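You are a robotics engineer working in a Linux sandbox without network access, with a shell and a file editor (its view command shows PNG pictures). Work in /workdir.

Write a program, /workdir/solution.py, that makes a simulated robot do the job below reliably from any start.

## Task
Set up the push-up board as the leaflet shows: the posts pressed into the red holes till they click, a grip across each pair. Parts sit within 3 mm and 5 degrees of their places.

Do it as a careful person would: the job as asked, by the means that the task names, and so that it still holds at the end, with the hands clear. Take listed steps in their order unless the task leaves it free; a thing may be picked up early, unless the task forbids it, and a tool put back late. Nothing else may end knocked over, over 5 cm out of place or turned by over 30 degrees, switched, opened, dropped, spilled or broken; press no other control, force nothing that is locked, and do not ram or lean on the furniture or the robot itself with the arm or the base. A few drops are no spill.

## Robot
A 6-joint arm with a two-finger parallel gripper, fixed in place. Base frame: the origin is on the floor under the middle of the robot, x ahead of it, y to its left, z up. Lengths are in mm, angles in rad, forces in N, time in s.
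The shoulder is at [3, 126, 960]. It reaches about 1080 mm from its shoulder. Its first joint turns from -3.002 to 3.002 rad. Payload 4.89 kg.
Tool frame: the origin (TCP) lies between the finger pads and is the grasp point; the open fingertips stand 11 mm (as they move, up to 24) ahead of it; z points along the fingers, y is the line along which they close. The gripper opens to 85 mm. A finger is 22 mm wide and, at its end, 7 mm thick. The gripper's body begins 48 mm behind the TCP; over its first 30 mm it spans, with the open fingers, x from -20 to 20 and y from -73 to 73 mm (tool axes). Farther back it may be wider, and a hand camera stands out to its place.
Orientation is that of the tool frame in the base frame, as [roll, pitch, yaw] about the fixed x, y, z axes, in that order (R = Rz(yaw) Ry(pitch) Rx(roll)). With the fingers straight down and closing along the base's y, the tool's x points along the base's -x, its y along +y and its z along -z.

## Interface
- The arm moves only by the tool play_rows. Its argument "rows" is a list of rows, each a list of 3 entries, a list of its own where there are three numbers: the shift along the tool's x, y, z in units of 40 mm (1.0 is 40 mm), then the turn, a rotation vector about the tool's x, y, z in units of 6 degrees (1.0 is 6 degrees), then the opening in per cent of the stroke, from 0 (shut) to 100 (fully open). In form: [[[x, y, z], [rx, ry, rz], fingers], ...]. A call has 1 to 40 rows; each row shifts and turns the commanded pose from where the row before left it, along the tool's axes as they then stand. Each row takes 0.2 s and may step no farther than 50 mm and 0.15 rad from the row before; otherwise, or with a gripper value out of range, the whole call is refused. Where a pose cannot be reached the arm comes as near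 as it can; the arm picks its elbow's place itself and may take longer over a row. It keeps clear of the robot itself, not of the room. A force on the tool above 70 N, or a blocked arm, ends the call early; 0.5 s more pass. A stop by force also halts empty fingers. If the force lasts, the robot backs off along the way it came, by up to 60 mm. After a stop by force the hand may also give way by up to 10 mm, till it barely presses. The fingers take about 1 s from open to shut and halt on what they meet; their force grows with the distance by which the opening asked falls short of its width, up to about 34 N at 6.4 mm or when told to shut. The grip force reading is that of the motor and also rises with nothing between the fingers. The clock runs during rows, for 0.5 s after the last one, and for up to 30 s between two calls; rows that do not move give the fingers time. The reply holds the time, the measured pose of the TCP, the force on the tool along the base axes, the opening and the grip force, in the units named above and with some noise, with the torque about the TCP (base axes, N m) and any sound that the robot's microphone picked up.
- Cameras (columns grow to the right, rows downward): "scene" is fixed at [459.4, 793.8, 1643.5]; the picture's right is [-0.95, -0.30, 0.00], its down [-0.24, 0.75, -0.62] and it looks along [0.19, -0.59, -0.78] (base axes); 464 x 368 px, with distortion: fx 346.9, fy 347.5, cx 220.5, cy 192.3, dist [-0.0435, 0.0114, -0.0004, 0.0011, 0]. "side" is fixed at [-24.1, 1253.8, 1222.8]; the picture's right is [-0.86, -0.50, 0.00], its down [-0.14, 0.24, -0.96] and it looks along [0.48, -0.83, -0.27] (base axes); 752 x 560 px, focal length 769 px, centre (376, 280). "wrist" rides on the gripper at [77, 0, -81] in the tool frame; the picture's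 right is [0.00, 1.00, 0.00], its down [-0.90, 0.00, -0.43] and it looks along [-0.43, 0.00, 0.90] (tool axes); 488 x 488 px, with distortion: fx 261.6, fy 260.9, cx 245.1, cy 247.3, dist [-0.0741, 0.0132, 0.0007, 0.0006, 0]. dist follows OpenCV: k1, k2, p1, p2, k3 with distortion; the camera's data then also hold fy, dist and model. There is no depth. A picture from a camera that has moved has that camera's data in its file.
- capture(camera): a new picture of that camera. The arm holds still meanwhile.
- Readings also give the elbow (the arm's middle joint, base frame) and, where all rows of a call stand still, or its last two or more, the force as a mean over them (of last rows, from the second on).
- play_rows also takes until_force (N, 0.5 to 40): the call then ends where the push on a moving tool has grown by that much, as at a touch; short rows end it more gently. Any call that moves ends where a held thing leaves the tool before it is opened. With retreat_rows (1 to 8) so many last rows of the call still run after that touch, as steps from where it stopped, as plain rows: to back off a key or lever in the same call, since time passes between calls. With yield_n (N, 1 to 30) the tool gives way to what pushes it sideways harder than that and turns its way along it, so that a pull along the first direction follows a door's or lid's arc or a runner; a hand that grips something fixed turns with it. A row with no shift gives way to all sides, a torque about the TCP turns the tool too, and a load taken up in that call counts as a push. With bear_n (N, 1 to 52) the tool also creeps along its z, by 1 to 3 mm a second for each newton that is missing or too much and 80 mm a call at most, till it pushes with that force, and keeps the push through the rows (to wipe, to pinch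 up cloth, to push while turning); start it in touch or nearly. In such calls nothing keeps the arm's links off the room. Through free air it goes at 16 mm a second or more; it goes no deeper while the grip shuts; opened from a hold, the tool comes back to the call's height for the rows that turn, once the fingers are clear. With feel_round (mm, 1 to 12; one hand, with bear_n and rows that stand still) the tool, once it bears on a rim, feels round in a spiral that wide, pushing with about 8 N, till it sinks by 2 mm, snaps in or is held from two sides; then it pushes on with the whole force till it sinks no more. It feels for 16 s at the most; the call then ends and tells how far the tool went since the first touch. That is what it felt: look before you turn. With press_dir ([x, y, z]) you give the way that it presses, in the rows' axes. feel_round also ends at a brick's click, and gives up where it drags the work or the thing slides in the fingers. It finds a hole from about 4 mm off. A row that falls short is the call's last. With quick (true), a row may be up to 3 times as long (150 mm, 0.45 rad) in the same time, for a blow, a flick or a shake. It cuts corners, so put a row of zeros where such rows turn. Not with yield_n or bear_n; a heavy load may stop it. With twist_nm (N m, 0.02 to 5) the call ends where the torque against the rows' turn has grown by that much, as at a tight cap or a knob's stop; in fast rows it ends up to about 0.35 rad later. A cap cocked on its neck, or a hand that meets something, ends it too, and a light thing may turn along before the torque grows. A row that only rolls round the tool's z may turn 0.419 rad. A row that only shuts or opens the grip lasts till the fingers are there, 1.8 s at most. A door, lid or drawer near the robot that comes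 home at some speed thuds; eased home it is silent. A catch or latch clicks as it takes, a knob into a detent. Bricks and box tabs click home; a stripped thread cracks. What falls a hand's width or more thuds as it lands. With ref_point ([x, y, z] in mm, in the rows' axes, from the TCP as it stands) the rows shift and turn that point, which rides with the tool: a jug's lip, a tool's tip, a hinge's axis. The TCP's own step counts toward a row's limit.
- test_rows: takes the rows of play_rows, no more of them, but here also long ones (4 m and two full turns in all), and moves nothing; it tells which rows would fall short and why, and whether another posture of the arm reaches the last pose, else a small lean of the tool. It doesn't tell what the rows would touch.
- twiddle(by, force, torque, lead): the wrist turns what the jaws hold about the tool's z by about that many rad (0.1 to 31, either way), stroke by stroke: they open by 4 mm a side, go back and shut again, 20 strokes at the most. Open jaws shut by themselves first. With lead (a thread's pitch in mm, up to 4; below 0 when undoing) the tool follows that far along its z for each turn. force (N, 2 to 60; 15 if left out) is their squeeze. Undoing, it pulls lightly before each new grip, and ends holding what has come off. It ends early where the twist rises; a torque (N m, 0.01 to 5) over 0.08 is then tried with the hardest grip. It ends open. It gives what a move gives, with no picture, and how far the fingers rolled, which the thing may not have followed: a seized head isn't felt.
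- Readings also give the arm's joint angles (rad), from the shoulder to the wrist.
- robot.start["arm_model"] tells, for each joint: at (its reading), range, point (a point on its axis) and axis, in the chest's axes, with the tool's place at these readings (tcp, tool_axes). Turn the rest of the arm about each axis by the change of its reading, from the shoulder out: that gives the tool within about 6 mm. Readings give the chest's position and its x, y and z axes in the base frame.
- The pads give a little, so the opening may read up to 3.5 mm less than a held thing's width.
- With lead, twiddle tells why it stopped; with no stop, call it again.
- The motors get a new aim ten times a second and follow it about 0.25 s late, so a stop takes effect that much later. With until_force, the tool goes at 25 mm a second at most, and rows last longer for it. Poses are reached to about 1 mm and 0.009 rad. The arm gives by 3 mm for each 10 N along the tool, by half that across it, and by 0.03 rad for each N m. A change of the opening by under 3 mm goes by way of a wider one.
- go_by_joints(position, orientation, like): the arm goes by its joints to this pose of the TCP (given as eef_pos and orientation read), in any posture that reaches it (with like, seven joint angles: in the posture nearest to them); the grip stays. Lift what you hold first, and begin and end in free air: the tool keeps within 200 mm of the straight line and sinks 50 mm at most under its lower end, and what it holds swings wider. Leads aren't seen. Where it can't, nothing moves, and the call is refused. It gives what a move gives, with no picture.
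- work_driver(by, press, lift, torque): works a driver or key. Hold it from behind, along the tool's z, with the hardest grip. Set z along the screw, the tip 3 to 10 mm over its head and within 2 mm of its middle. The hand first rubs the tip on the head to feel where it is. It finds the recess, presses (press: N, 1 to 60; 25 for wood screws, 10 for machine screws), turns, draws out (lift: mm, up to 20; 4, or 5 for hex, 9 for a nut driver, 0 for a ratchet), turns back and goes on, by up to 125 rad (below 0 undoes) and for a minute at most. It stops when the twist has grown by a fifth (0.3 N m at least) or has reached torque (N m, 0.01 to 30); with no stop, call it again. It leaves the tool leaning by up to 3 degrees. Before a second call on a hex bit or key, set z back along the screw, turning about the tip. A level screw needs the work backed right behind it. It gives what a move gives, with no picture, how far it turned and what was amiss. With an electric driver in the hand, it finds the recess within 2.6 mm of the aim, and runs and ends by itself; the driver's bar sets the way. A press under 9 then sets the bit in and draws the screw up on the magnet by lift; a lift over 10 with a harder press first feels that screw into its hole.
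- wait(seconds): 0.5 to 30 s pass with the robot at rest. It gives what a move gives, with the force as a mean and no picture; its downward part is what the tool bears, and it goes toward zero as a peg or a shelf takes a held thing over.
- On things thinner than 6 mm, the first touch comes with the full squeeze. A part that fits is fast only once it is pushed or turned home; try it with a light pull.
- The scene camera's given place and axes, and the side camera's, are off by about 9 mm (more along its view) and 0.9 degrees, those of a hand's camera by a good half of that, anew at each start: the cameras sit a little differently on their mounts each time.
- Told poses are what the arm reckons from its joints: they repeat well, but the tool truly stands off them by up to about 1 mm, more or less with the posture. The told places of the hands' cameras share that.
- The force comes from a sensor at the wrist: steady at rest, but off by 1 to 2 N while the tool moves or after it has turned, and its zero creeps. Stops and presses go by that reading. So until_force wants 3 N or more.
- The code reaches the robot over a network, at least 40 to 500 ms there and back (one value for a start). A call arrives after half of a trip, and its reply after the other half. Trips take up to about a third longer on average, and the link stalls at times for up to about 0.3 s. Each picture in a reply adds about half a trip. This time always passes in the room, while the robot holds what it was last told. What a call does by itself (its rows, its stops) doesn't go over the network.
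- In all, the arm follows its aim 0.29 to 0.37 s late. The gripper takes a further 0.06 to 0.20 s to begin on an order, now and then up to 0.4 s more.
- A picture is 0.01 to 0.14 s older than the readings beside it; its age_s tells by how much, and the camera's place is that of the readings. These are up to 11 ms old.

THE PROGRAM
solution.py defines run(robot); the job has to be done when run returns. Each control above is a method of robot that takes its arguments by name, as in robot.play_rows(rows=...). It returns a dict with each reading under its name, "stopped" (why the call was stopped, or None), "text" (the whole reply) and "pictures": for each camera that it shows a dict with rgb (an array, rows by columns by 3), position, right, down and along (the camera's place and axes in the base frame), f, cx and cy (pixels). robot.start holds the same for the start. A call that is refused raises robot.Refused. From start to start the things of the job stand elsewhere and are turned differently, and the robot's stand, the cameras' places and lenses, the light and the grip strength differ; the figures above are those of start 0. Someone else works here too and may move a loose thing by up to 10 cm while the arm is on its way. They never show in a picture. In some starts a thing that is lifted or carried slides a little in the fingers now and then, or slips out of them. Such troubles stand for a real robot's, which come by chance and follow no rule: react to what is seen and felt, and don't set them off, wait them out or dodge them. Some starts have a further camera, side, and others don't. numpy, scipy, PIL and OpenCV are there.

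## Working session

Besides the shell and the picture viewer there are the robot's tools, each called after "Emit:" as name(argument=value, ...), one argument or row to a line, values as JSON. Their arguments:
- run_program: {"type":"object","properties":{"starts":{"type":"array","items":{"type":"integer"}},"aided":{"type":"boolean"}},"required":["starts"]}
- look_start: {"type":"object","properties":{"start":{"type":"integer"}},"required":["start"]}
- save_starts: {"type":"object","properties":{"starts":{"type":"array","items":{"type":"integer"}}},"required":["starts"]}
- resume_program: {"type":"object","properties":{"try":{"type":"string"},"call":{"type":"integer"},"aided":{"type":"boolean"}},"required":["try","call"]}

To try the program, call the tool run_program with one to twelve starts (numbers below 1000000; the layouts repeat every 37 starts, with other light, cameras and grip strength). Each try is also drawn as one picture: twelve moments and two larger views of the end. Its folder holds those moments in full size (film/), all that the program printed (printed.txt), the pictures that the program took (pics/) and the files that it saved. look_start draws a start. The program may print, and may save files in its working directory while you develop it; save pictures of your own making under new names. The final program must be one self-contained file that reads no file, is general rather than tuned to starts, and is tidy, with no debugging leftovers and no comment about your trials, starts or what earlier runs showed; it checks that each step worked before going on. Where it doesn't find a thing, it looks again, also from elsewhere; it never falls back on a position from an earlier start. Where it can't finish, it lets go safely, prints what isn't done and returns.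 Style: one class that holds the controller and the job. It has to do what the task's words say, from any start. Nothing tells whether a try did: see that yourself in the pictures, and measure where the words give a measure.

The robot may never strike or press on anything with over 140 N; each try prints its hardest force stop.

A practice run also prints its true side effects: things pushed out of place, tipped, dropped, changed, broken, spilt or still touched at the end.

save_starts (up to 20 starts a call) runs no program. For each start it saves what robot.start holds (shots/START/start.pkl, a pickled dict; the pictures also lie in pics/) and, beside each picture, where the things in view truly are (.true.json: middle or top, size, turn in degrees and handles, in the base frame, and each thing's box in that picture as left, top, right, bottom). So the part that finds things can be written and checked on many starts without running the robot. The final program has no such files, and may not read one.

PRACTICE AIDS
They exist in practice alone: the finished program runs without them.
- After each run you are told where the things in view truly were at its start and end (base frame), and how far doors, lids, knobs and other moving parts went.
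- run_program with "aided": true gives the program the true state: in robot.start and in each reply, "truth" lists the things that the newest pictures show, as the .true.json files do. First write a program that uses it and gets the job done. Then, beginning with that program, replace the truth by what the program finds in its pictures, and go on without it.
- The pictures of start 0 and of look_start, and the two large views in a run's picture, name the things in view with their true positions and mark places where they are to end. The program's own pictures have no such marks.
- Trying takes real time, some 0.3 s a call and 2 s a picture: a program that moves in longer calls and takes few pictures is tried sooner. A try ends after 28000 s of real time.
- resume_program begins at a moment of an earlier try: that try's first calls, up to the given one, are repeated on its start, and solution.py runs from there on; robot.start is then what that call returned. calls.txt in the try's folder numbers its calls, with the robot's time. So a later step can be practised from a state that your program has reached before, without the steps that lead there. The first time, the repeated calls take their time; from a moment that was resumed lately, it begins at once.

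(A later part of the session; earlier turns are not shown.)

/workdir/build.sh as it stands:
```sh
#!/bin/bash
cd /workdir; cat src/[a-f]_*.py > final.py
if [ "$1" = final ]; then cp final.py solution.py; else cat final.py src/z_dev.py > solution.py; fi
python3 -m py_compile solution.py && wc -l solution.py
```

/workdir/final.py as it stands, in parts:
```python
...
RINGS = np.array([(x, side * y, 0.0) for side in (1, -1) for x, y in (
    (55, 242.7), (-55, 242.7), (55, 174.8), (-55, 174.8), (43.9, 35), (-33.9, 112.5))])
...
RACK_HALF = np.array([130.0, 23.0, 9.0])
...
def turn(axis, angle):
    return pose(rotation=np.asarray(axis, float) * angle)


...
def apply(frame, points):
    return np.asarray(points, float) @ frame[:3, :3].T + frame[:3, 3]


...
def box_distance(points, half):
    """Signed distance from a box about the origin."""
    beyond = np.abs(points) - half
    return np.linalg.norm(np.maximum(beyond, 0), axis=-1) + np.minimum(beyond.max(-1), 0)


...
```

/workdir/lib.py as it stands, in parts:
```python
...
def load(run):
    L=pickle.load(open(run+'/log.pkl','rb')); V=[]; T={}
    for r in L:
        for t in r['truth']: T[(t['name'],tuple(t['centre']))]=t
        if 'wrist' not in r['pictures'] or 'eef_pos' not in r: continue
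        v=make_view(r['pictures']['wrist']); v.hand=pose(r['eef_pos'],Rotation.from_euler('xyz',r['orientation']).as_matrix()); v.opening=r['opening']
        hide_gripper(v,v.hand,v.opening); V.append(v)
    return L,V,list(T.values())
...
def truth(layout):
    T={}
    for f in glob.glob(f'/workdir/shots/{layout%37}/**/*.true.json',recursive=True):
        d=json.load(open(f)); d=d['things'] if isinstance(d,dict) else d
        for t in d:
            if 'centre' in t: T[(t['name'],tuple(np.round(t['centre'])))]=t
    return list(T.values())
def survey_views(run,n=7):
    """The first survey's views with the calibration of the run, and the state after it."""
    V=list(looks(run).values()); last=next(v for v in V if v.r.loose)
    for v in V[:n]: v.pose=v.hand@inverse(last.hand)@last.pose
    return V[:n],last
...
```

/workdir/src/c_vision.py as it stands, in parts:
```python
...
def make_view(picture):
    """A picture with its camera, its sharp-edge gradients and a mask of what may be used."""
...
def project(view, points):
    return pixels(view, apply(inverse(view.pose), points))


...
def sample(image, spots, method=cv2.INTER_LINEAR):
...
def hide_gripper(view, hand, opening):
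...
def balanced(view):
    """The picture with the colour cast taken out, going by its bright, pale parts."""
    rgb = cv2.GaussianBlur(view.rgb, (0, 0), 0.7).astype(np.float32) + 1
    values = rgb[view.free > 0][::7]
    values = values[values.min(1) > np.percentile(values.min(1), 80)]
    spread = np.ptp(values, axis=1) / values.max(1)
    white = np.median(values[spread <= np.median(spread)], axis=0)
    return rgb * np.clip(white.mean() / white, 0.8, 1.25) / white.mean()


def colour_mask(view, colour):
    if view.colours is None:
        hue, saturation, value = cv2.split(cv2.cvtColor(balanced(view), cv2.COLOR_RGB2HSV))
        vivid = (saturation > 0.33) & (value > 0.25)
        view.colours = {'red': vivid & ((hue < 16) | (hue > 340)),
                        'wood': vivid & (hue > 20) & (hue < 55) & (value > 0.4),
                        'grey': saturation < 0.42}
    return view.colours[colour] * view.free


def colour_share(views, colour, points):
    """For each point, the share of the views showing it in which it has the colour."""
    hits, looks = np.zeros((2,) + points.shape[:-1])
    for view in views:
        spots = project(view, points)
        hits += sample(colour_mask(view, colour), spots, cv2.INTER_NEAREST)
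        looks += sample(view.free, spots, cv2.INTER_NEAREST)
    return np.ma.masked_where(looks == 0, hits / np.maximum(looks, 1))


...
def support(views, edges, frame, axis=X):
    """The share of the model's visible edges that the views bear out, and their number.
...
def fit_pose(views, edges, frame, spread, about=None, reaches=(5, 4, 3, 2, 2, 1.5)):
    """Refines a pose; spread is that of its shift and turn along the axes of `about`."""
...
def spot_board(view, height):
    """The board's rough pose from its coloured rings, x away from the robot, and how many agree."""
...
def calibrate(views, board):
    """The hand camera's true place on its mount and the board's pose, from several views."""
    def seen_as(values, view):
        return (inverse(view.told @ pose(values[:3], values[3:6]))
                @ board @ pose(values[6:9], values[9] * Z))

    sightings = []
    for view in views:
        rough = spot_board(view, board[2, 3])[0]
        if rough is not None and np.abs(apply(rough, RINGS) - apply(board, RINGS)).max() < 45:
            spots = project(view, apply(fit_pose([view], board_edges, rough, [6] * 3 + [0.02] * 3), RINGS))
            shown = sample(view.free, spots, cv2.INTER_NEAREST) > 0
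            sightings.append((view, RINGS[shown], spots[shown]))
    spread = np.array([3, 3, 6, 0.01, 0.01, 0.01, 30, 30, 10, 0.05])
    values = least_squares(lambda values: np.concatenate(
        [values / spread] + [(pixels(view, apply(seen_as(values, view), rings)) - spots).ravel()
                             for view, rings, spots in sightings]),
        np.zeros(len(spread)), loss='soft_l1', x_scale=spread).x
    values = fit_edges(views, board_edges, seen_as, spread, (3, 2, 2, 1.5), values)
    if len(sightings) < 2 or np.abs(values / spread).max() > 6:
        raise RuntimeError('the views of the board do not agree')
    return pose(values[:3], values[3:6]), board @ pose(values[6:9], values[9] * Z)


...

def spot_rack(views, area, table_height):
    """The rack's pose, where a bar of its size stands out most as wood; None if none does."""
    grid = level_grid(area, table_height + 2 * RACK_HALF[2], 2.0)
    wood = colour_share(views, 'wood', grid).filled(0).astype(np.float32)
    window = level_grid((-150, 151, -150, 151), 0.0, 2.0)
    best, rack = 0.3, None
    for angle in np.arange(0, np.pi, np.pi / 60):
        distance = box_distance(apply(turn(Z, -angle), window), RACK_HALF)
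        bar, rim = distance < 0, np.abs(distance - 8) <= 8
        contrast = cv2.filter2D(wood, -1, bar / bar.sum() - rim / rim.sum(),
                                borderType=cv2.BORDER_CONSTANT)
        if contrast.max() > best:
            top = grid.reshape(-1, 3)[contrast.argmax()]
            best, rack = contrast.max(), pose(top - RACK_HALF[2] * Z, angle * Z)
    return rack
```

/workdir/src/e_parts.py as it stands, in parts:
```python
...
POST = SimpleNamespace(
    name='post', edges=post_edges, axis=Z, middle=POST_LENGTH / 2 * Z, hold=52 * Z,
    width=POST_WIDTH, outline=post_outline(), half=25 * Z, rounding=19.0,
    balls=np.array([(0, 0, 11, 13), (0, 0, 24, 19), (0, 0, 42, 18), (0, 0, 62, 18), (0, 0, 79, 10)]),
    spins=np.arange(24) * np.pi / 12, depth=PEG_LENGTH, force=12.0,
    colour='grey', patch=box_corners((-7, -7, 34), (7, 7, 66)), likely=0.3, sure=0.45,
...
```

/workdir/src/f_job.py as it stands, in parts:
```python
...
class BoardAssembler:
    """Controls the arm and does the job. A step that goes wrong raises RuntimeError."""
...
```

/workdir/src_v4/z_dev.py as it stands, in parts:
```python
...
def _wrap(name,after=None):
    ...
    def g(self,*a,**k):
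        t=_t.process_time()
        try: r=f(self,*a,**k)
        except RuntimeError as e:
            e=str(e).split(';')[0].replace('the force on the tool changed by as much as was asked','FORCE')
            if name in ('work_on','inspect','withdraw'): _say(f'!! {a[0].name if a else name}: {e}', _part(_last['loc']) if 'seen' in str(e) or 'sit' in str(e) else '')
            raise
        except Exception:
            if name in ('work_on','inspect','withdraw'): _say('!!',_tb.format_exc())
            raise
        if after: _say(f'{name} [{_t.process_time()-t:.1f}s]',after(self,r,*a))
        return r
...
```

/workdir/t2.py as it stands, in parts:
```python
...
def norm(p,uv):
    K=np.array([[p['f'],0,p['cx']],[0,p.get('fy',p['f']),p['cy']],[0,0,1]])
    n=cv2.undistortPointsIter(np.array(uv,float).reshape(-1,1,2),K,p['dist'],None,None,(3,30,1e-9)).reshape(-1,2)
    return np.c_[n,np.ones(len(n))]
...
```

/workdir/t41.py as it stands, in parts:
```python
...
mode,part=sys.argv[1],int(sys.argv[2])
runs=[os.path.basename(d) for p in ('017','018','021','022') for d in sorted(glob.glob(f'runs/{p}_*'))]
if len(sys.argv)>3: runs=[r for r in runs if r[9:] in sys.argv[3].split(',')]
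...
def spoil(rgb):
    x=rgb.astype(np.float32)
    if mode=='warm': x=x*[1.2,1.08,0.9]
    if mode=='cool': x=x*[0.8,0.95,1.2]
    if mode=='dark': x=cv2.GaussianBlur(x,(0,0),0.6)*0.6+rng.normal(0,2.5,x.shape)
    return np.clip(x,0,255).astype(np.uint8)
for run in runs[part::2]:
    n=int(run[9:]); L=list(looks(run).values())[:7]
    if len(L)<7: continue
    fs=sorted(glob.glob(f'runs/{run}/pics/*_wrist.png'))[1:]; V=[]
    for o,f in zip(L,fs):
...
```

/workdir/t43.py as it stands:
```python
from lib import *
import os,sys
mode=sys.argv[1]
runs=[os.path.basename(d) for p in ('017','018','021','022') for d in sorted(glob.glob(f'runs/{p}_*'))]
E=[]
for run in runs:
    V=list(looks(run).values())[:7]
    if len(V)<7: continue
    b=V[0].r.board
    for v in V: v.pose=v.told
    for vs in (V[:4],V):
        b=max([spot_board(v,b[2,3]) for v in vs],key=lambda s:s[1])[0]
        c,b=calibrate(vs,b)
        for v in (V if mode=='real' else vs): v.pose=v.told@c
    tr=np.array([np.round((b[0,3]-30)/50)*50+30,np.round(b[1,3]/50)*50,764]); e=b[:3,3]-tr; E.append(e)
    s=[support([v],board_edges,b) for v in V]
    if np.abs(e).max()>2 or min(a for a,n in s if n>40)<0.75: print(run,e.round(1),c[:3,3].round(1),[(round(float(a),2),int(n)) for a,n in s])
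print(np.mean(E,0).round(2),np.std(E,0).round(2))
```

```bash
cd /workdir && python3 - <<'E'
s=open('src/c_vision.py').read()
old=s[s.index("    sightings = []\n    for view in views:\n        rough = spot_board"):s.index("    spread = np.array([3, 3, 6, 0.01")]
new='''    sightings = []
    for view in views:
        rough, count = spot_board(view, board[2, 3])
        fits = [fit_pose([view], board_edges, frame, [6] * 3 + [0.02] * 3, reaches=(8, 6, 4, 3, 2, 1.5))
                for frame in ([board, rough] if count else [board])
                if np.abs(apply(frame, RINGS) - apply(board, RINGS)).max() < 45]
        shares = [support([view], board_edges, fit)[0] for fit in fits]
        if max(shares) > 0.7:
            spots = project(view, apply(fits[np.argmax(shares)], RINGS))
            shown = sample(view.free, spots, cv2.INTER_NEAREST) > 0
            sightings.append((view, RINGS[shown], spots[shown]))
'''
s=s.replace(old,new); open('src/c_vision.py','w').write(s)
s=open('t43.py').read()
s=s.replace("    for v in V: v.pose=v.told\n","    for v in V:\n        v.pose=v.told\n        if mode=='hard': v.free=np.pad(np.ones((480,480),np.uint8),4); hide_gripper(v,v.hand,85)\n")
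open('t43.py','w').write(s)
E
export OMP_NUM_THREADS=1; (python3 t43.py real > o0.txt 2>&1 & python3 t43.py hard > o1.txt 2>&1; wait); cat o0.txt o1.txt; python3 t41.py none 0 219;  python3 t41.py none 0 196
```

```text
018_start185 [0.8 2.5 0.4] [-0.8  4.5 -3.2] [(0.83, 210), (0.88, 202), (0.88, 339), (0.87, 210), (0.87, 217), (0.87, 124), (0.79, 54)]
018_start201 [0.4 1.2 0.5] [ 9.6 -2.7  4.8] [(0.88, 210), (0.84, 191), (0.9, 343), (0.89, 208), (0.75, 74), (0.85, 178), (0.82, 52)]
021_start301 [ 1.  -2.2  1.7] [-6.8  2.8 -5.2] [(0.91, 210), (0.89, 239), (0.93, 354), (0.93, 198), (0.9, 104), (0.91, 140), (0.85, 56)]
022_start456 [1.4 0.8 0.2] [-2.9  7.6  4. ] [(0.92, 210), (0.88, 223), (0.9, 360), (0.93, 206), (0.9, 174), (0.92, 147), (0.69, 47)]
[0.41 0.22 0.27] [0.8  0.95 0.53]
017_start146 [0.5 0.4 0.5] [  3.6   5.3 -11.5] [(0.95, 210), (0.8, 220), (0.95, 360), (0.94, 210), (0.89, 105), (0.73, 164), (0.82, 56)]
018_start185 [0.9 2.5 0.5] [-0.8  4.6 -3.2] [(0.83, 210), (0.89, 202), (0.88, 339), (0.87, 210), (0.88, 225), (0.78, 159), (0.79, 54)]
021_start301 [ 0.9 -2.2  1.7] [-6.7  2.9 -5.2] [(0.9, 210), (0.88, 238), (0.93, 354), (0.93, 198), (0.9, 104), (0.81, 161), (0.85, 56)]
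022_start456 [1.3 0.9 0.2] [-3.   7.5  3.9] [(0.92, 210), (0.88, 222), (0.9, 360), (0.93, 206), (0.9, 174), (0.82, 159), (0.67, 47)]
022_start458 [ 1.3  0.7 -0.4] [-5.1  7.9 -8. ] [(0.94, 210), (0.89, 213), (0.93, 350), (0.94, 210), (0.91, 206), (0.74, 161), (0.84, 55)]
[0.42 0.21 0.26] [0.8  0.95 0.54]
018 219 L34 n 6 sure 1 1 err 2.4 min 0.56 leaf [] b [ 1.  1. 12.] sup 0.96 rack (569, 539, 0) lim [-200. -646.  402.] corr [-5. -4. 13.]
018 196 L11 n 6 sure 1 1 err 8.7 min 0.49 leaf [] b [ 1.  0. 13.] sup 0.95 rack (521, 438, 0) lim [-200. -652.  402.] corr [1. 1. 3.]
```

```bash
cd /workdir && export OMP_NUM_THREADS=1; L=113,120,202,301,432,455,460,445,124,144,119,311,219,196,434,454; for m in warm; do (python3 t41.py $m 0 $L > o0.txt 2>&1 & python3 t41.py $m 1 $L > o1.txt 2>&1; wait); echo $m; cat o0.txt o1.txt | sort -k3,3 | tr -s ' '| cut -c5-; done
```

```text
warm
445 L01 n 6 sure 0 1 err 3.5 min 0.39 leaf [1. 2.] b [-1. -0. 12.] sup 0.94 rack (617, 588, 0) lim [-200. -652. 402.] corr [-4. -0. -6.]
113 L02 n 6 sure 0 1 err 242.4 min 0.31 leaf [] b sup 0.93 rack (768, -481, 0) lim [-200. -652. 402.] corr [-5. 5. -6.]
301 L05 n 6 sure 1 1 err 3.2 min 0.57 leaf [2. 3.] b [ 1. -2. 14.] sup 0.92 rack (509, -432, 0) lim [-200. -652. 402.] corr [-7. 3. -5.]
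119 L08 n 6 sure 0 1 err 2.6 min 0.43 leaf [5. 4.] b [ 2. 0. 13.] sup 0.91 rack (620, 488, 0) lim [-200. -652. 402.] corr [-1. 1. 10.]
120 L09 n 6 sure 1 1 err 1.9 min 0.55 leaf [] b sup 0.96 rack (754, -430, 0) lim [-200. -652. 402.] corr [ 1. -1. 11.]
454 L10 n 6 sure 1 1 err 1.7 min 0.47 leaf [] b sup 0.96 rack (620, 587, 0) lim [-200. -652. 402.] corr [1. 4. 7.]
196 L11 n 6 sure 1 1 err 8.7 min 0.48 leaf [] b [ 1. 0. 13.] sup 0.94 rack (521, 438, 0) lim [-200. -652. 402.] corr [1. 1. 3.]
455 L11 n 6 sure 1 1 err 9.6 min 0.58 leaf [] b [-1. -0. 13.] sup 0.93 rack (457, -530, 0) lim [-200. -652. 402.] corr [3. 3. 5.]
124 L13 n 6 sure 0 1 err 1.4 min 0.40 leaf [] b sup 0.95 rack (670, 437, 0) lim [-200. -650. 402.] corr [ 1. -6. 9.]
311 L15 n 6 sure 0 1 err 2.4 min 0.43 leaf [5. 3.] b [ 1. 2. 12.] sup 0.92 rack (569, 490, 0) lim [-200. -654. 402.] corr [-1. 3. 2.]
460 L16 n 6 sure 1 1 err 3.1 min 0.45 leaf [2. 1.] b [ 1. 1. 12.] sup 0.95 rack (509, -429, 0) lim [-200. -652. 402.] corr [-1. 2. 3.]
202 L17 n 6 sure 1 1 err 2.4 min 0.50 leaf [] b sup 0.90 rack (1024, -381, 0) lim [-200. -654. 402.] corr [-5. 4. -4.]
432 L25 n 6 sure 1 1 err 2.8 min 0.53 leaf [] b sup 0.93 rack (752, -429, 0) lim [-200. -652. 402.] corr [ 4. 3. 10.]
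434 L27 n 6 sure 1 1 err 1.9 min 0.47 leaf [2. 0.] b [ 1. 1. 12.] sup 0.95 rack (569, 489, 0) lim [-200. -650. 402.] corr [ 1. -6. -8.]
144 L33 n 6 sure 0 1 err 1.5 min 0.42 leaf [3. 3.] b [-1. -0. 12.] sup 0.94 rack (569, 538, 0) lim [-200. -650. 402.] corr [ 7. -1. 4.]
219 L34 n 6 sure 1 1 err 2.4 min 0.56 leaf [] b [ 1. 1. 12.] sup 0.96 rack (569, 539, 0) lim [-200. -650. 402.] corr [-5. -4. 13.]
```

```bash
cd /workdir && export OMP_NUM_THREADS=1; L=113,301,445,124,144,119,311,219,196,434; for m in cool dark; do (python3 t41.py $m 0 $L > o2.txt 2>&1 & python3 t41.py $m 1 $L > o3.txt 2>&1; wait); echo $m; cat o2.txt o3.txt | sort -k3,3 | tr -s ' '| cut -c5-; done
```

```text
cool
445 L01 n 6 sure 0 1 err 2.8 min 0.39 leaf [1. 0.] b [-1. -0. 12.] sup 0.94 rack (617, 588, 0) lim [-200. -646. 402.] corr [-4. -0. -6.]
113 L02 n 6 sure 1 1 err 1.5 min 0.56 leaf [] b sup 0.93 rack (668, 487, 0) lim [-200. -650. 402.] corr [-5. 5. -6.]
301 L05 n 4 sure 1 0 err 999.0 min 0.57 leaf [2. 3.] b [ 1. -2. 14.] sup 0.93 rack (567, 536, 0) lim [-200. -652. 402.] corr [-7. 3. -5.]
119 L08 n 6 sure 0 1 err 2.6 min 0.43 leaf [5. 4.] b [ 2. 0. 13.] sup 0.93 rack (622, 488, 0) lim [-200. -652. 402.] corr [-1. 1. 10.]
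196 L11 n 6 sure 1 1 err 8.7 min 0.49 leaf [] b [ 1. 0. 13.] sup 0.95 rack (521, 438, 0) lim [-200. -652. 402.] corr [1. 1. 3.]
124 L13 n 6 sure 0 1 err 1.4 min 0.39 leaf [] b sup 0.95 rack (670, 437, 0) lim [-200. -650. 402.] corr [ 1. -7. 9.]
311 L15 n 6 sure 0 1 err 2.4 min 0.43 leaf [5. 2.] b [ 1. 2. 12.] sup 0.93 rack (569, 490, 0) lim [-200. -654. 402.] corr [-1. 3. 2.]
434 L27 n 6 sure 1 1 err 2.0 min 0.47 leaf [4. 0.] b [ 1. 1. 12.] sup 0.94 rack (569, 489, 0) lim [-200. -650. 402.] corr [ 1. -6. -8.]
144 L33 n 6 sure 0 1 err 1.4 min 0.42 leaf [2. 3.] b [-1. -0. 12.] sup 0.94 rack (569, 538, 0) lim [-200. -650. 402.] corr [ 7. -1. 4.]
219 L34 n 6 sure 1 1 err 2.4 min 0.56 leaf [] b [ 1. 1. 12.] sup 0.96 rack (569, 539, 0) lim [-200. -646. 402.] corr [-5. -4. 13.]
urn _methods._mean(a, axis=axis, dtype=dtype,
 = ret.dtype.type(ret / rcount)
 = um.true_divide(
dark
445 L01 n 6 sure 0 1 err 4.2 min 0.32 leaf [1. 2.] b [-1. -0. 12.] sup 0.93 rack (617, 588, 0) lim [-200. -652. 402.] corr [-4. -0. -6.]
113 L02 n 6 sure 1 1 err 1.5 min 0.50 leaf [] b sup 0.92 rack (668, 487, 0) lim [-200. -652. 402.] corr [-5. 5. -6.]
301 L05 n 6 sure 1 1 err 3.2 min 0.47 leaf [2. 3.] b [ 1. -2. 14.] sup 0.91 rack (569, 536, 0) lim [-200. -652. 402.] corr [-7. 3. -5.]
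119 L08 n 6 sure 0 1 err 2.7 min 0.37 leaf [6. 4.] b [ 2. 0. 13.] sup 0.92 rack (622, 488, 0) lim [-200. -652. 402.] corr [-1. 0. 10.]
196 L11 n 6 sure 0 1 err 8.7 min 0.36 leaf [] b [ 1. 0. 13.] sup 0.93 rack (521, 438, 0) lim [-200. -646. 402.] corr [1. 1. 3.]
124 L13 n 6 sure 0 1 err 1.4 min 0.31 leaf [] b sup 0.94 rack (670, 437, 0) lim [-200. -650. 402.] corr [ 1. -6. 9.]
311 L15 n 6 sure 0 1 err 2.4 min 0.31 leaf [5. 3.] b [ 1. 2. 12.] sup 0.91 rack (569, 490, 0) lim [-200. -648. 402.] corr [-1. 3. 3.]
434 L27 n 6 sure 0 1 err 2.1 min 0.39 leaf [3. 0.] b [ 1. 1. 12.] sup 0.94 rack (571, 489, 0) lim [-200. -646. 402.] corr [ 1. -6. -8.]
144 L33 n 6 sure 0 1 err 1.4 min 0.33 leaf [3. 3.] b [-1. -0. 12.] sup 0.93 rack (569, 538, 0) lim [-200. -650. 402.] corr [ 7. -1. 4.]
219 L34 n 6 sure 1 1 err 2.5 min 0.47 leaf [] b [ 1. 1. 12.] sup 0.94 rack (569, 539, 0) lim [-200. -646. 402.] corr [-5. -4. 13.]
```

```bash
cd /workdir && python3 - <<'E'
def sub(f,pairs):
    s=open(f).read()
    for a,b in pairs:
        assert s.count(a)==1,(a,s.count(a))
        s=s.replace(a,b)
    open(f,'w').write(s)
s=open('src/c_vision.py').read()
old=s[s.index("def colour_mask(view, colour):"):s.index("def colour_share(")]
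sub('src/c_vision.py',[
("values.min(1) > np.percentile","values.min(1) >= np.percentile"),
(old,'''def colour_mask(view, colour):
    """How much of the colour each pixel has, from 0 to 1."""
    if view.colours is None:
        rgb = balanced(view)
        hue, saturation, value = cv2.split(cv2.cvtColor(rgb, cv2.COLOR_RGB2HSV))
        view.colours = {'red': (saturation > 0.33) & (value > 0.25) & ((hue < 17) | (hue > 340)),
                        'wood': np.clip((rgb[..., :2].min(2) - rgb[..., 2]) / 0.25, 0, 1),
                        'grey': saturation < 0.46}
    return view.colours[colour] * view.free


'''),
("""        distance = box_distance(apply(turn(Z, -angle), window), RACK_HALF)
        bar, rim = distance < 0, np.abs(distance - 8) <= 8
        contrast = cv2.filter2D(wood, -1, bar / bar.sum() - rim / rim.sum(),
                                borderType=cv2.BORDER_CONSTANT)
""","""        turned = apply(turn(Z, -angle), window)
        distance = box_distance(turned, RACK_HALF)
        rim = np.abs(distance - 8) <= 8
        bar, *sides = (cv2.filter2D(wood, -1, zone / zone.sum(), borderType=cv2.BORDER_REPLICATE)
                       for zone in (distance < 0, rim * (turned[..., 1] > 0), rim * (turned[..., 1] < 0)))
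        contrast = bar - np.maximum(*sides)
"""),
("best, rack = 0.3, None","best, rack = 0.2, None"),
])
E
cat > t44.py <<'E'
from lib import *
import os,sys
exec(open('t41.py').read().split("rng=")[1].split("for run in")[0].join(['rng=','']))
runs=[os.path.basename(d) for p in ('017','018','021','022') for d in sorted(glob.glob(f'runs/{p}_*'))]
src=open('src/c_vision.py').read(); src=src[src.index('def spot_rack'):].replace('return rack','return rack,best'); exec(src)
for run in runs[int(sys.argv[1])::2]:
    try: L,last=survey_views(run)
    except Exception: continue
    fs=sorted(glob.glob(f'runs/{run}/pics/*_wrist.png'))[1:]; out=[]
    for mode in ('none','warm','cool'):
        V=[]
        for o,f in zip(L,fs):
            p=json.load(open(f[:-4]+'.json')); p['rgb']=spoil(cv2.imread(f)[...,::-1]); v=make_view(p); v.pose=o.pose; v.free=o.free; V.append(v)
        fr,lo,hi=last.r.limits
        r,b=spot_rack(V,(fr,fr+620,lo,hi),740)
        g=min(colour_share(V,'grey',apply(f,POST.patch)).filled(0).mean() for k,f in last.r.loose if k=='post')
        out.append(f"{-1 if r is None else np.linalg.norm((r-last.r.rack)[:3,3]):.0f}/{b:.2f} g{g:.2f}")
    print(run[9:],*out,end=' | ',flush=True)
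E
export OMP_NUM_THREADS=1; (python3 t44.py 0 > o0.txt 2>&1 & python3 t44.py 1 > o1.txt 2>&1; wait); cat o0.txt o1.txt
```

```text
113 2/0.50 g1.00 2/0.45 g0.79 0/0.57 g1.00 | 115 2/0.62 g1.00 2/0.55 g1.00 2/0.72 g1.00 | 119 2/0.61 g1.00 26/0.56 g1.00 1/0.65 g1.00 | 123 2/0.67 g0.97 2/0.65 g0.97 2/0.75 g0.97 | 135 2/0.64 g1.00 2/0.54 g1.00 2/0.75 g1.00 | 146 2/0.55 g1.00 4/0.31 g1.00 2/0.64 g1.00 | 114 0/0.62 g1.00 2/0.51 g1.00 0/0.73 g1.00 | 190 2/0.63 g1.00 2/0.59 g1.00 2/0.77 g1.00 | 196 1/0.61 g1.00 2/0.49 g1.00 1/0.73 g1.00 | 201 2/0.64 g1.00 2/0.44 g1.00 2/0.73 g1.00 | 217 2/0.51 g1.00 2/0.50 g1.00 2/0.67 g1.00 | 204 2/0.68 g1.00 4/0.53 g1.00 2/0.74 g1.00 | 311 2/0.62 g1.00 4/0.43 g1.00 2/0.69 g1.00 | 413 2/0.62 g1.00 2/0.53 g1.00 2/0.73 g1.00 | 427 2/0.62 g1.00 2/0.58 g1.00 2/0.70 g1.00 | 430 2/0.63 g1.00 2/0.57 g1.00 0/0.73 g1.00 | 433 2/0.62 g0.96 4/0.44 g0.96 2/0.74 g1.00 | 445 2/0.52 g1.00 4/0.45 g1.00 2/0.64 g1.00 | 447 4/0.56 g1.00 4/0.50 g1.00 2/0.71 g1.00 | 454 0/0.62 g1.00 2/0.42 g1.00 0/0.77 g1.00 | 456 4/0.58 g0.97 4/0.54 g0.97 2/0.71 g0.97 | 460 2/0.55 g1.00 2/0.48 g0.96 0/0.68 g1.00 | 466 1/0.68 g1.00 2/0.40 g1.00 1/0.76 g1.00 | 114 0/0.62 g1.00 2/0.51 g1.00 0/0.73 g1.00 | 118 0/0.65 g1.00 2/0.45 g1.00 0/0.73 g1.00 | 120 2/0.53 g1.00 2/0.52 g0.84 2/0.60 g1.00 | 124 0/0.65 g1.00 2/0.46 g1.00 0/0.75 g1.00 | 144 1/0.68 g1.00 3/0.40 g1.00 1/0.75 g1.00 | 147 0/0.48 g1.00 0/0.47 g1.00 2/0.61 g1.00 | 185 4/0.53 g1.00 4/0.43 g1.00 2/0.62 g1.00 | 195 0/0.60 g0.88 3/0.46 g0.88 0/0.74 g0.88 | 199 3/0.56 g1.00 3/0.55 g1.00 2/0.67 g1.00 | 202 3/0.55 g1.00 3/0.50 g0.96 3/0.62 g1.00 | 207 2/0.61 g1.00 3/0.51 g1.00 2/0.73 g1.00 | 219 2/0.50 g1.00 2/0.49 g1.00 2/0.61 g1.00 | 301 4/0.52 g1.00 4/0.48 g0.85 2/0.62 g1.00 | 315 2/0.64 g1.00 2/0.64 g1.00 0/0.75 g1.00 | 425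 1/0.58 g1.00 1/0.37 g1.00 1/0.66 g1.00 | 428 3/0.64 g1.00 3/0.45 g1.00 2/0.75 g1.00 | 432 4/0.51 g1.00 4/0.51 g1.00 2/0.62 g1.00 | 434 2/0.59 g1.00 2/0.50 g1.00 2/0.73 g1.00 | 452 2/0.56 g1.00 2/0.49 g1.00 1/0.63 g1.00 | 455 4/0.51 g1.00 4/0.51 g1.00 2/0.63 g1.00 | 458 2/0.56 g1.00 3/0.55 g1.00 0/0.70 g1.00 | 461 2/0.62 g1.00 2/0.56 g1.00 2/0.76 g1.00 | 468 2/0.66 g1.00 2/0.54 g1.00 0/0.76 g1.00 | 
```

```bash
cd /workdir && sed -i "s/_part(_last\['loc'\]) if 'seen' in str(e) or 'sit' in str(e) else ''/_part(_last['loc']) if 'loc' in _last and ('seen' in str(e) or 'sit' in str(e)) else ''/" src/z_dev.py && export OMP_NUM_THREADS=1; L=113,301,455,432; (python3 t41.py warm 0 $L > o0.txt 2>&1 & python3 t41.py warm 1 $L > o1.txt 2>&1; wait); cat o0.txt o1.txt| tr -s ' '; python3 t41.py cool 0 301| tr -s ' '; ./build.sh; cat >> solution.py <<'E'
_sb=spot_board; _cnt=[0]
def spot_board(v,h):
    _cnt[0]+=1
    return (None,0) if _cnt[0]<=3 else _sb(v,h)
E
```

```text
017 113 L02 n 6 sure 1 1 err 1.5 min 0.56 leaf [] b sup 0.93 rack (670, 487, 0) lim [-200. -652. 402.] corr [-5. 5. -6.]
021 432 L25 n 6 sure 1 1 err 2.8 min 0.53 leaf [] b sup 0.93 rack (672, 539, 0) lim [-200. -652. 402.] corr [ 4. 3. 10.]
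021 301 L05 n 6 sure 1 1 err 3.2 min 0.57 leaf [2. 3.] b [ 1. -2. 14.] sup 0.92 rack (571, 534, 0) lim [-200. -652. 402.] corr [-7. 3. -5.]
022 455 L11 n 6 sure 1 1 err 9.6 min 0.58 leaf [] b [-1. -0. 13.] sup 0.93 rack (519, 436, 0) lim [-200. -652. 402.] corr [3. 3. 5.]
021 301 L05 n 6 sure 1 1 err 3.2 min 0.57 leaf [2. 3.] b [ 1. -2. 14.] sup 0.93 rack (569, 536, 0) lim [-200. -652. 402.] corr [-7. 3. -5.]
1713 solution.py
```

Emit:
run_program(
  starts=[446,473,474],
)

```text
start 446: the program ran to its end; ended at 296 s after 127 calls; force stops 0; side effects: none; picture: runs/023_start446/film.png
truly, at the start (base frame, mm): handle grip middle [882.0, -328.0, 757.0], turned -147.0 degrees; handle grip middle [716.0, -209.0, 757.0], turned -6.0 degrees; handle post middle [539.0, 222.0, 784.0], turned -176.0 degrees; handle post middle [681.0, 528.0, 784.0], turned 68.0 degrees; handle post middle [837.0, 446.0, 784.0], turned -137.0 degrees; handle post middle [549.0, 527.0, 784.0], turned -6.0 degrees
truly, at the end (base frame, mm): handle grip middle [679.0, 393.0, 836.0], turned -180.0 degrees; handle grip middle [678.0, -93.0, 836.0], turned 0.0 degrees; handle post middle [624.0, -93.0, 790.0], turned 139.0 degrees; handle post middle [625.0, 393.0, 790.0], turned 67.0 degrees; handle post middle [734.0, -93.0, 790.0], turned -137.0 degrees; handle post middle [735.0, 393.0, 790.0], turned -21.0 degrees; push-up board middle [679.0, 150.0, 752.0], turned -90.0 degrees; leaflet middle [942.0, 139.0, 873.0], turned -89.0 degrees
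truly, parts that move: light switch rocker turns from -7 (shut) to 7 (open) degrees: 7 at the start, 7 to 7 on the way, 7 at the end
the board is set up

start 473: the program ran to its end; ended at 321 s after 128 calls; force stops 0; side effects: none; picture: runs/023_start473/film.png
truly, at the start (base frame, mm): handle grip middle [491.0, -252.0, 757.0], turned -89.0 degrees; handle grip middle [611.0, -168.0, 757.0], turned -80.0 degrees; handle post middle [612.0, 632.0, 784.0], turned 81.0 degrees; handle post middle [430.0, 421.0, 784.0], turned 97.0 degrees; handle post middle [437.0, 502.0, 784.0], turned 131.0 degrees; handle post middle [806.0, 522.0, 784.0], turned -130.0 degrees; light switch rocker middle [600.0, -386.0, 1143.0], turned to 7.0 degrees (shut -7.0, open 7.0); leaflet middle [822.0, 209.0, 873.0], turned -93.0 degrees; push-up board middle [580.0, 250.0, 752.0], turned -90.0 degrees
truly, at the end (base frame, mm): handle grip middle [578.0, 493.0, 836.0], turned 0.0 degrees; handle grip middle [578.0, 7.0, 836.0], turned 0.0 degrees; handle post middle [634.0, 493.0, 790.0], turned 66.0 degrees; handle post middle [524.0, 7.0, 790.0], turned 52.0 degrees; handle post middle [524.0, 493.0, 790.0], turned 115.0 degrees; handle post middle [634.0, 7.0, 790.0], turned -175.0 degrees; push-up board middle [579.0, 250.0, 752.0], turned -90.0 degrees; leaflet middle [822.0, 209.0, 873.0], turned -93.0 degrees
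truly, parts that move: light switch rocker turns from -7 (shut) to 7 (open) degrees: 7 at the start, 7 to 7 on the way, 7 at the end
the board is set up

start 474: the program ran to its end; ended at 292 s after 127 calls; force stops 0; side effects: none; picture: runs/023_start474/film.png
truly, at the start (base frame, mm): handle grip middle [572.0, -188.0, 757.0], turned 127.0 degrees; handle grip middle [690.0, -204.0, 757.0], turned 111.0 degrees; handle post middle [486.0, 501.0, 784.0], turned -24.0 degrees; handle post middle [523.0, 371.0, 784.0], turned 165.0 degrees; handle post middle [644.0, 581.0, 784.0], turned -25.0 degrees; handle post middle [909.0, 526.0, 784.0], turned -157.0 degrees; push-up board middle [680.0, 200.0, 752.0], turned -90.0 degrees; leaflet middle [939.0, 232.0, 873.0], turned -89.0 degrees
truly, at the end (base frame, mm): handle grip middle [679.0, 443.0, 836.0], turned 180.0 degrees; handle grip middle [678.0, -43.0, 836.0], turned 180.0 degrees; handle post middle [624.0, 443.0, 790.0], turned -39.0 degrees; handle post middle [624.0, -43.0, 790.0], turned 120.0 degrees; handle post middle [734.0, 443.0, 790.0], turned -25.0 degrees; handle post middle [734.0, -43.0, 790.0], turned -172.0 degrees; push-up board middle [679.0, 200.0, 752.0], turned -90.0 degrees; leaflet middle [939.0, 232.0, 873.0], turned -89.0 degrees
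truly, parts that move: light switch rocker turns from -7 (shut) to 7 (open) degrees: 7 at the start, 7 to 7 on the way, 7 at the end
the board is set up
```

```bash
cd /workdir && ./build.sh && rm -rf src_v4 && cp -r src src_v4; df -h /workdir | tail -1
```

```text
1713 solution.py
/dev/vda        252G  5.2G   76G   7% /
```

Emit:
save_starts(
  starts=[500,501,502,503,504,505,506,507,508,509,510,511,512,513,514,515,516,517,518,519],
)

```text
shots/500: start.pkl, pics/000_scene.true.json, pics/000_wrist.true.json, pics/000_side.true.json
shots/501: start.pkl, pics/000_scene.true.json, pics/000_wrist.true.json, pics/000_side.true.json
shots/502: start.pkl, pics/000_scene.true.json, pics/000_wrist.true.json, pics/000_side.true.json
shots/503: start.pkl, pics/000_scene.true.json, pics/000_wrist.true.json, pics/000_side.true.json
shots/504: start.pkl, pics/000_scene.true.json, pics/000_wrist.true.json, pics/000_side.true.json
shots/505: start.pkl, pics/000_scene.true.json, pics/000_wrist.true.json, pics/000_side.true.json
shots/506: start.pkl, pics/000_scene.true.json, pics/000_wrist.true.json, pics/000_side.true.json
shots/507: start.pkl, pics/000_scene.true.json, pics/000_wrist.true.json, pics/000_side.true.json
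shots/508: start.pkl, pics/000_scene.true.json, pics/000_wrist.true.json, pics/000_side.true.json
shots/509: start.pkl, pics/000_scene.true.json, pics/000_wrist.true.json, pics/000_side.true.json
shots/510: start.pkl, pics/000_scene.true.json, pics/000_wrist.true.json, pics/000_side.true.json
shots/511: start.pkl, pics/000_scene.true.json, pics/000_wrist.true.json, pics/000_side.true.json
shots/512: start.pkl, pics/000_scene.true.json, pics/000_wrist.true.json, pics/000_side.true.json
shots/513: start.pkl, pics/000_scene.true.json, pics/000_wrist.true.json, pics/000_side.true.json
shots/514: start.pkl, pics/000_scene.true.json, pics/000_wrist.true.json, pics/000_side.true.json
shots/515: start.pkl, pics/000_scene.true.json, pics/000_wrist.true.json, pics/000_side.true.json
shots/516: start.pkl, pics/000_scene.true.json, pics/000_wrist.true.json, pics/000_side.true.json
shots/517: start.pkl, pics/000_scene.true.json, pics/000_wrist.true.json, pics/000_side.true.json
shots/518: start.pkl, pics/000_scene.true.json, pics/000_wrist.true.json, pics/000_side.true.json
shots/519: start.pkl, pics/000_scene.true.json, pics/000_wrist.true.json, pics/000_side.true.json
```

Emit:
save_starts(
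  starts=[520,521,522,523,524,525,526,527,528,529,530,531,532,533,534,535,536,537,538,539],
)

```text
shots/520: start.pkl, pics/000_scene.true.json, pics/000_wrist.true.json, pics/000_side.true.json
shots/521: start.pkl, pics/000_scene.true.json, pics/000_wrist.true.json, pics/000_side.true.json
shots/522: start.pkl, pics/000_scene.true.json, pics/000_wrist.true.json, pics/000_side.true.json
shots/523: start.pkl, pics/000_scene.true.json, pics/000_wrist.true.json, pics/000_side.true.json
shots/524: start.pkl, pics/000_scene.true.json, pics/000_wrist.true.json, pics/000_side.true.json
shots/525: start.pkl, pics/000_scene.true.json, pics/000_wrist.true.json, pics/000_side.true.json
shots/526: start.pkl, pics/000_scene.true.json, pics/000_wrist.true.json, pics/000_side.true.json
shots/527: start.pkl, pics/000_scene.true.json, pics/000_wrist.true.json, pics/000_side.true.json
shots/528: start.pkl, pics/000_scene.true.json, pics/000_wrist.true.json, pics/000_side.true.json
shots/529: start.pkl, pics/000_scene.true.json, pics/000_wrist.true.json, pics/000_side.true.json
shots/530: start.pkl, pics/000_scene.true.json, pics/000_wrist.true.json, pics/000_side.true.json
shots/531: start.pkl, pics/000_scene.true.json, pics/000_wrist.true.json, pics/000_side.true.json
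shots/532: start.pkl, pics/000_scene.true.json, pics/000_wrist.true.json, pics/000_side.true.json
shots/533: start.pkl, pics/000_scene.true.json, pics/000_wrist.true.json, pics/000_side.true.json
shots/534: start.pkl, pics/000_scene.true.json, pics/000_wrist.true.json, pics/000_side.true.json
shots/535: start.pkl, pics/000_scene.true.json, pics/000_wrist.true.json, pics/000_side.true.json
shots/536: start.pkl, pics/000_scene.true.json, pics/000_wrist.true.json, pics/000_side.true.json
shots/537: start.pkl, pics/000_scene.true.json, pics/000_wrist.true.json, pics/000_side.true.json
shots/538: start.pkl, pics/000_scene.true.json, pics/000_wrist.true.json, pics/000_side.true.json
shots/539: start.pkl, pics/000_scene.true.json, pics/000_wrist.true.json, pics/000_side.true.json
```

Emit:
save_starts(
  starts=[540,541,542,543,544,545,546,547,548,549,550,551,552,553,554,555,556,557,558,559],
)

```text
shots/540: start.pkl, pics/000_scene.true.json, pics/000_wrist.true.json, pics/000_side.true.json
shots/541: start.pkl, pics/000_scene.true.json, pics/000_wrist.true.json, pics/000_side.true.json
shots/542: start.pkl, pics/000_scene.true.json, pics/000_wrist.true.json, pics/000_side.true.json
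shots/543: start.pkl, pics/000_scene.true.json, pics/000_wrist.true.json, pics/000_side.true.json
shots/544: start.pkl, pics/000_scene.true.json, pics/000_wrist.true.json, pics/000_side.true.json
shots/545: start.pkl, pics/000_scene.true.json, pics/000_wrist.true.json, pics/000_side.true.json
shots/546: start.pkl, pics/000_scene.true.json, pics/000_wrist.true.json, pics/000_side.true.json
shots/547: start.pkl, pics/000_scene.true.json, pics/000_wrist.true.json, pics/000_side.true.json
shots/548: start.pkl, pics/000_scene.true.json, pics/000_wrist.true.json, pics/000_side.true.json
shots/549: start.pkl, pics/000_scene.true.json, pics/000_wrist.true.json, pics/000_side.true.json
shots/550: start.pkl, pics/000_scene.true.json, pics/000_wrist.true.json, pics/000_side.true.json
shots/551: start.pkl, pics/000_scene.true.json, pics/000_wrist.true.json, pics/000_side.true.json
shots/552: start.pkl, pics/000_scene.true.json, pics/000_wrist.true.json, pics/000_side.true.json
shots/553: start.pkl, pics/000_scene.true.json, pics/000_wrist.true.json, pics/000_side.true.json
shots/554: start.pkl, pics/000_scene.true.json, pics/000_wrist.true.json, pics/000_side.true.json
shots/555: start.pkl, pics/000_scene.true.json, pics/000_wrist.true.json, pics/000_side.true.json
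shots/556: start.pkl, pics/000_scene.true.json, pics/000_wrist.true.json, pics/000_side.true.json
shots/557: start.pkl, pics/000_scene.true.json, pics/000_wrist.true.json, pics/000_side.true.json
shots/558: start.pkl, pics/000_scene.true.json, pics/000_wrist.true.json, pics/000_side.true.json
shots/559: start.pkl, pics/000_scene.true.json, pics/000_wrist.true.json, pics/000_side.true.json
```

Emit:
save_starts(
  starts=[560,561,562,563,564,565,566,567,568,569,570,571,572,573,574,575,576,577,578,579],
)

```text
shots/560: start.pkl, pics/000_scene.true.json, pics/000_wrist.true.json, pics/000_side.true.json
shots/561: start.pkl, pics/000_scene.true.json, pics/000_wrist.true.json, pics/000_side.true.json
shots/562: start.pkl, pics/000_scene.true.json, pics/000_wrist.true.json, pics/000_side.true.json
shots/563: start.pkl, pics/000_scene.true.json, pics/000_wrist.true.json, pics/000_side.true.json
shots/564: start.pkl, pics/000_scene.true.json, pics/000_wrist.true.json, pics/000_side.true.json
shots/565: start.pkl, pics/000_scene.true.json, pics/000_wrist.true.json, pics/000_side.true.json
shots/566: start.pkl, pics/000_scene.true.json, pics/000_wrist.true.json, pics/000_side.true.json
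shots/567: start.pkl, pics/000_scene.true.json, pics/000_wrist.true.json, pics/000_side.true.json
shots/568: start.pkl, pics/000_scene.true.json, pics/000_wrist.true.json, pics/000_side.true.json
shots/569: start.pkl, pics/000_scene.true.json, pics/000_wrist.true.json, pics/000_side.true.json
shots/570: start.pkl, pics/000_scene.true.json, pics/000_wrist.true.json, pics/000_side.true.json
shots/571: start.pkl, pics/000_scene.true.json, pics/000_wrist.true.json, pics/000_side.true.json
shots/572: start.pkl, pics/000_scene.true.json, pics/000_wrist.true.json, pics/000_side.true.json
shots/573: start.pkl, pics/000_scene.true.json, pics/000_wrist.true.json, pics/000_side.true.json
shots/574: start.pkl, pics/000_scene.true.json, pics/000_wrist.true.json, pics/000_side.true.json
shots/575: start.pkl, pics/000_scene.true.json, pics/000_wrist.true.json, pics/000_side.true.json
shots/576: start.pkl, pics/000_scene.true.json, pics/000_wrist.true.json, pics/000_side.true.json
shots/577: start.pkl, pics/000_scene.true.json, pics/000_wrist.true.json, pics/000_side.true.json
shots/578: start.pkl, pics/000_scene.true.json, pics/000_wrist.true.json, pics/000_side.true.json
shots/579: start.pkl, pics/000_scene.true.json, pics/000_wrist.true.json, pics/000_side.true.json
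```

Emit:
save_starts(
  starts=[580,581,582,583,584,585,586,587,588,589,590,591,592,593,594,595,596,597,598,599],
)

```text
shots/580: start.pkl, pics/000_scene.true.json, pics/000_wrist.true.json, pics/000_side.true.json
shots/581: start.pkl, pics/000_scene.true.json, pics/000_wrist.true.json, pics/000_side.true.json
shots/582: start.pkl, pics/000_scene.true.json, pics/000_wrist.true.json, pics/000_side.true.json
shots/583: start.pkl, pics/000_scene.true.json, pics/000_wrist.true.json, pics/000_side.true.json
shots/584: start.pkl, pics/000_scene.true.json, pics/000_wrist.true.json, pics/000_side.true.json
shots/585: start.pkl, pics/000_scene.true.json, pics/000_wrist.true.json, pics/000_side.true.json
shots/586: start.pkl, pics/000_scene.true.json, pics/000_wrist.true.json, pics/000_side.true.json
shots/587: start.pkl, pics/000_scene.true.json, pics/000_wrist.true.json, pics/000_side.true.json
shots/588: start.pkl, pics/000_scene.true.json, pics/000_wrist.true.json, pics/000_side.true.json
shots/589: start.pkl, pics/000_scene.true.json, pics/000_wrist.true.json, pics/000_side.true.json
shots/590: start.pkl, pics/000_scene.true.json, pics/000_wrist.true.json, pics/000_side.true.json
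shots/591: start.pkl, pics/000_scene.true.json, pics/000_wrist.true.json, pics/000_side.true.json
shots/592: start.pkl, pics/000_scene.true.json, pics/000_wrist.true.json, pics/000_side.true.json
shots/593: start.pkl, pics/000_scene.true.json, pics/000_wrist.true.json, pics/000_side.true.json
shots/594: start.pkl, pics/000_scene.true.json, pics/000_wrist.true.json, pics/000_side.true.json
shots/595: start.pkl, pics/000_scene.true.json, pics/000_wrist.true.json, pics/000_side.true.json
shots/596: start.pkl, pics/000_scene.true.json, pics/000_wrist.true.json, pics/000_side.true.json
shots/597: start.pkl, pics/000_scene.true.json, pics/000_wrist.true.json, pics/000_side.true.json
shots/598: start.pkl, pics/000_scene.true.json, pics/000_wrist.true.json, pics/000_side.true.json
shots/599: start.pkl, pics/000_scene.true.json, pics/000_wrist.true.json, pics/000_side.true.json
```

```bash
cd /workdir && cat > t45.py <<'E'
from lib import *
import os
R=[]
for n in sorted(int(x) for x in os.listdir('shots')):
    st=pickle.load(open(f'shots/{n}/start.pkl','rb'))
    J=BoardAssembler(SimpleNamespace(start=st,Refused=KeyError))
    w=st['pictures']['wrist']['rgb'][...,:3].astype(np.float32); v=make_view(st['pictures']['wrist'])
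    px=w.reshape(-1,3); px=px[px.max(1)<250]; px=px[px.min(1)>np.percentile(px.min(1),85)]; m=np.median(px,0)
    g=w.mean(2); hp=g-cv2.GaussianBlur(g,(0,0),1); noise=np.median(np.abs(hp))
    sharp=np.percentile(np.abs(hp),99.5)/np.percentile(np.abs(g-cv2.GaussianBlur(g,(0,0),4)),99.5)
    S=[spot_board(make_view(p),764) for p in st['pictures'].values() if p['along'][2]<-0.5]
    b,c=max(S,key=lambda s:s[1]); tb=[t for t in truth(n) if 'board' in t['name']]
    err=np.abs(b[:2,3]-tb[0]['centre'][:2]).max() if tb and c else -1
    cam=st['pictures']['wrist']
    R.append((n,m[0]/m[2],m[1]/m[2],np.percentile(g,90),(w.max(2)>=254).mean(),noise,sharp,c,err,np.degrees(J.bearing),np.hypot(*(J.aim[:2,3]-J.arm.base[:2])),cam['f'],cam['dist'][0],J.arm.base[2],len(S),w.shape[0]))
R=np.array(R)
for i,name in enumerate('r/b g/b p90 clip noise sharp count err bearing r f k1 basez nS size'.split(),1):
    o=np.argsort(R[:,i]); print(name,'low',[(int(R[j,0]),round(float(R[j,i]),2)) for j in o[:4]],'med %.2f'%np.median(R[:,i]),'high',[(int(R[j,0]),round(float(R[j,i]),2)) for j in o[-4:]])
E
python3 t45.py
```

```text
r/b low [(315, 0.99), (502, 1.0), (543, 1.0), (505, 1.01)] med 1.24 high [(555, 1.8), (301, 1.8), (23, 1.82), (575, 1.85)]
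g/b low [(543, 0.95), (505, 0.95), (502, 0.95), (31, 0.96)] med 1.07 high [(23, 1.5), (565, 1.5), (555, 1.53), (575, 1.53)]
p90 low [(572, 111.33), (501, 115.67), (549, 134.0), (556, 140.0)] med 195.67 high [(317, 246.67), (10, 248.67), (570, 250.67), (310, 254.67)]
clip low [(7, 0.0), (5, 0.0), (8, 0.0), (19, 0.0)] med 0.01 high [(12, 0.17), (506, 0.19), (570, 0.22), (310, 0.24)]
noise low [(504, 0.47), (529, 0.49), (523, 0.5), (14, 0.52)] med 1.10 high [(556, 2.13), (565, 2.19), (501, 2.35), (592, 2.73)]
sharp low [(552, 0.21), (589, 0.23), (14, 0.24), (16, 0.24)] med 0.36 high [(19, 0.53), (505, 0.53), (535, 0.55), (539, 0.55)]
count low [(11, 8.0), (20, 8.0), (525, 8.0), (536, 8.0)] med 12.00 high [(595, 12.0), (596, 12.0), (598, 12.0), (599, 12.0)]
err low [(2, -1.0), (13, -1.0), (10, -1.0), (14, -1.0)] med 8.86 high [(562, 37.51), (585, 37.83), (503, 40.55), (583, 52.81)]
bearing low [(513, -40.88), (596, -39.14), (18, -28.76), (571, -27.55)] med 20.35 high [(565, 73.82), (23, 74.94), (500, 75.37), (204, 86.68)]
r low [(14, 376.25), (306, 380.67), (558, 401.45), (570, 402.17)] med 500.73 high [(597, 585.99), (34, 587.12), (530, 604.8), (501, 607.54)]
f low [(0, 261.6), (1, 261.6), (2, 261.6), (3, 261.6)] med 261.60 high [(596, 261.6), (597, 261.6), (598, 261.6), (599, 261.6)]
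k1 low [(0, -0.07), (1, -0.07), (2, -0.07), (3, -0.07)] med -0.07 high [(596, -0.07), (597, -0.07), (598, -0.07), (599, -0.07)]
basez low [(3, 959.8), (6, 959.8), (30, 959.8), (31, 959.8)] med 960.00 high [(598, 960.2), (589, 960.2), (590, 960.2), (591, 960.3)]
nS low [(0, 2.0), (1, 2.0), (2, 2.0), (3, 2.0)] med 2.00 high [(596, 2.0), (597, 2.0), (598, 2.0), (599, 2.0)]
size low [(0, 488.0), (1, 488.0), (2, 488.0), (3, 488.0)] med 488.00 high [(596, 488.0), (597, 488.0), (598, 488.0), (599, 488.0)]
```

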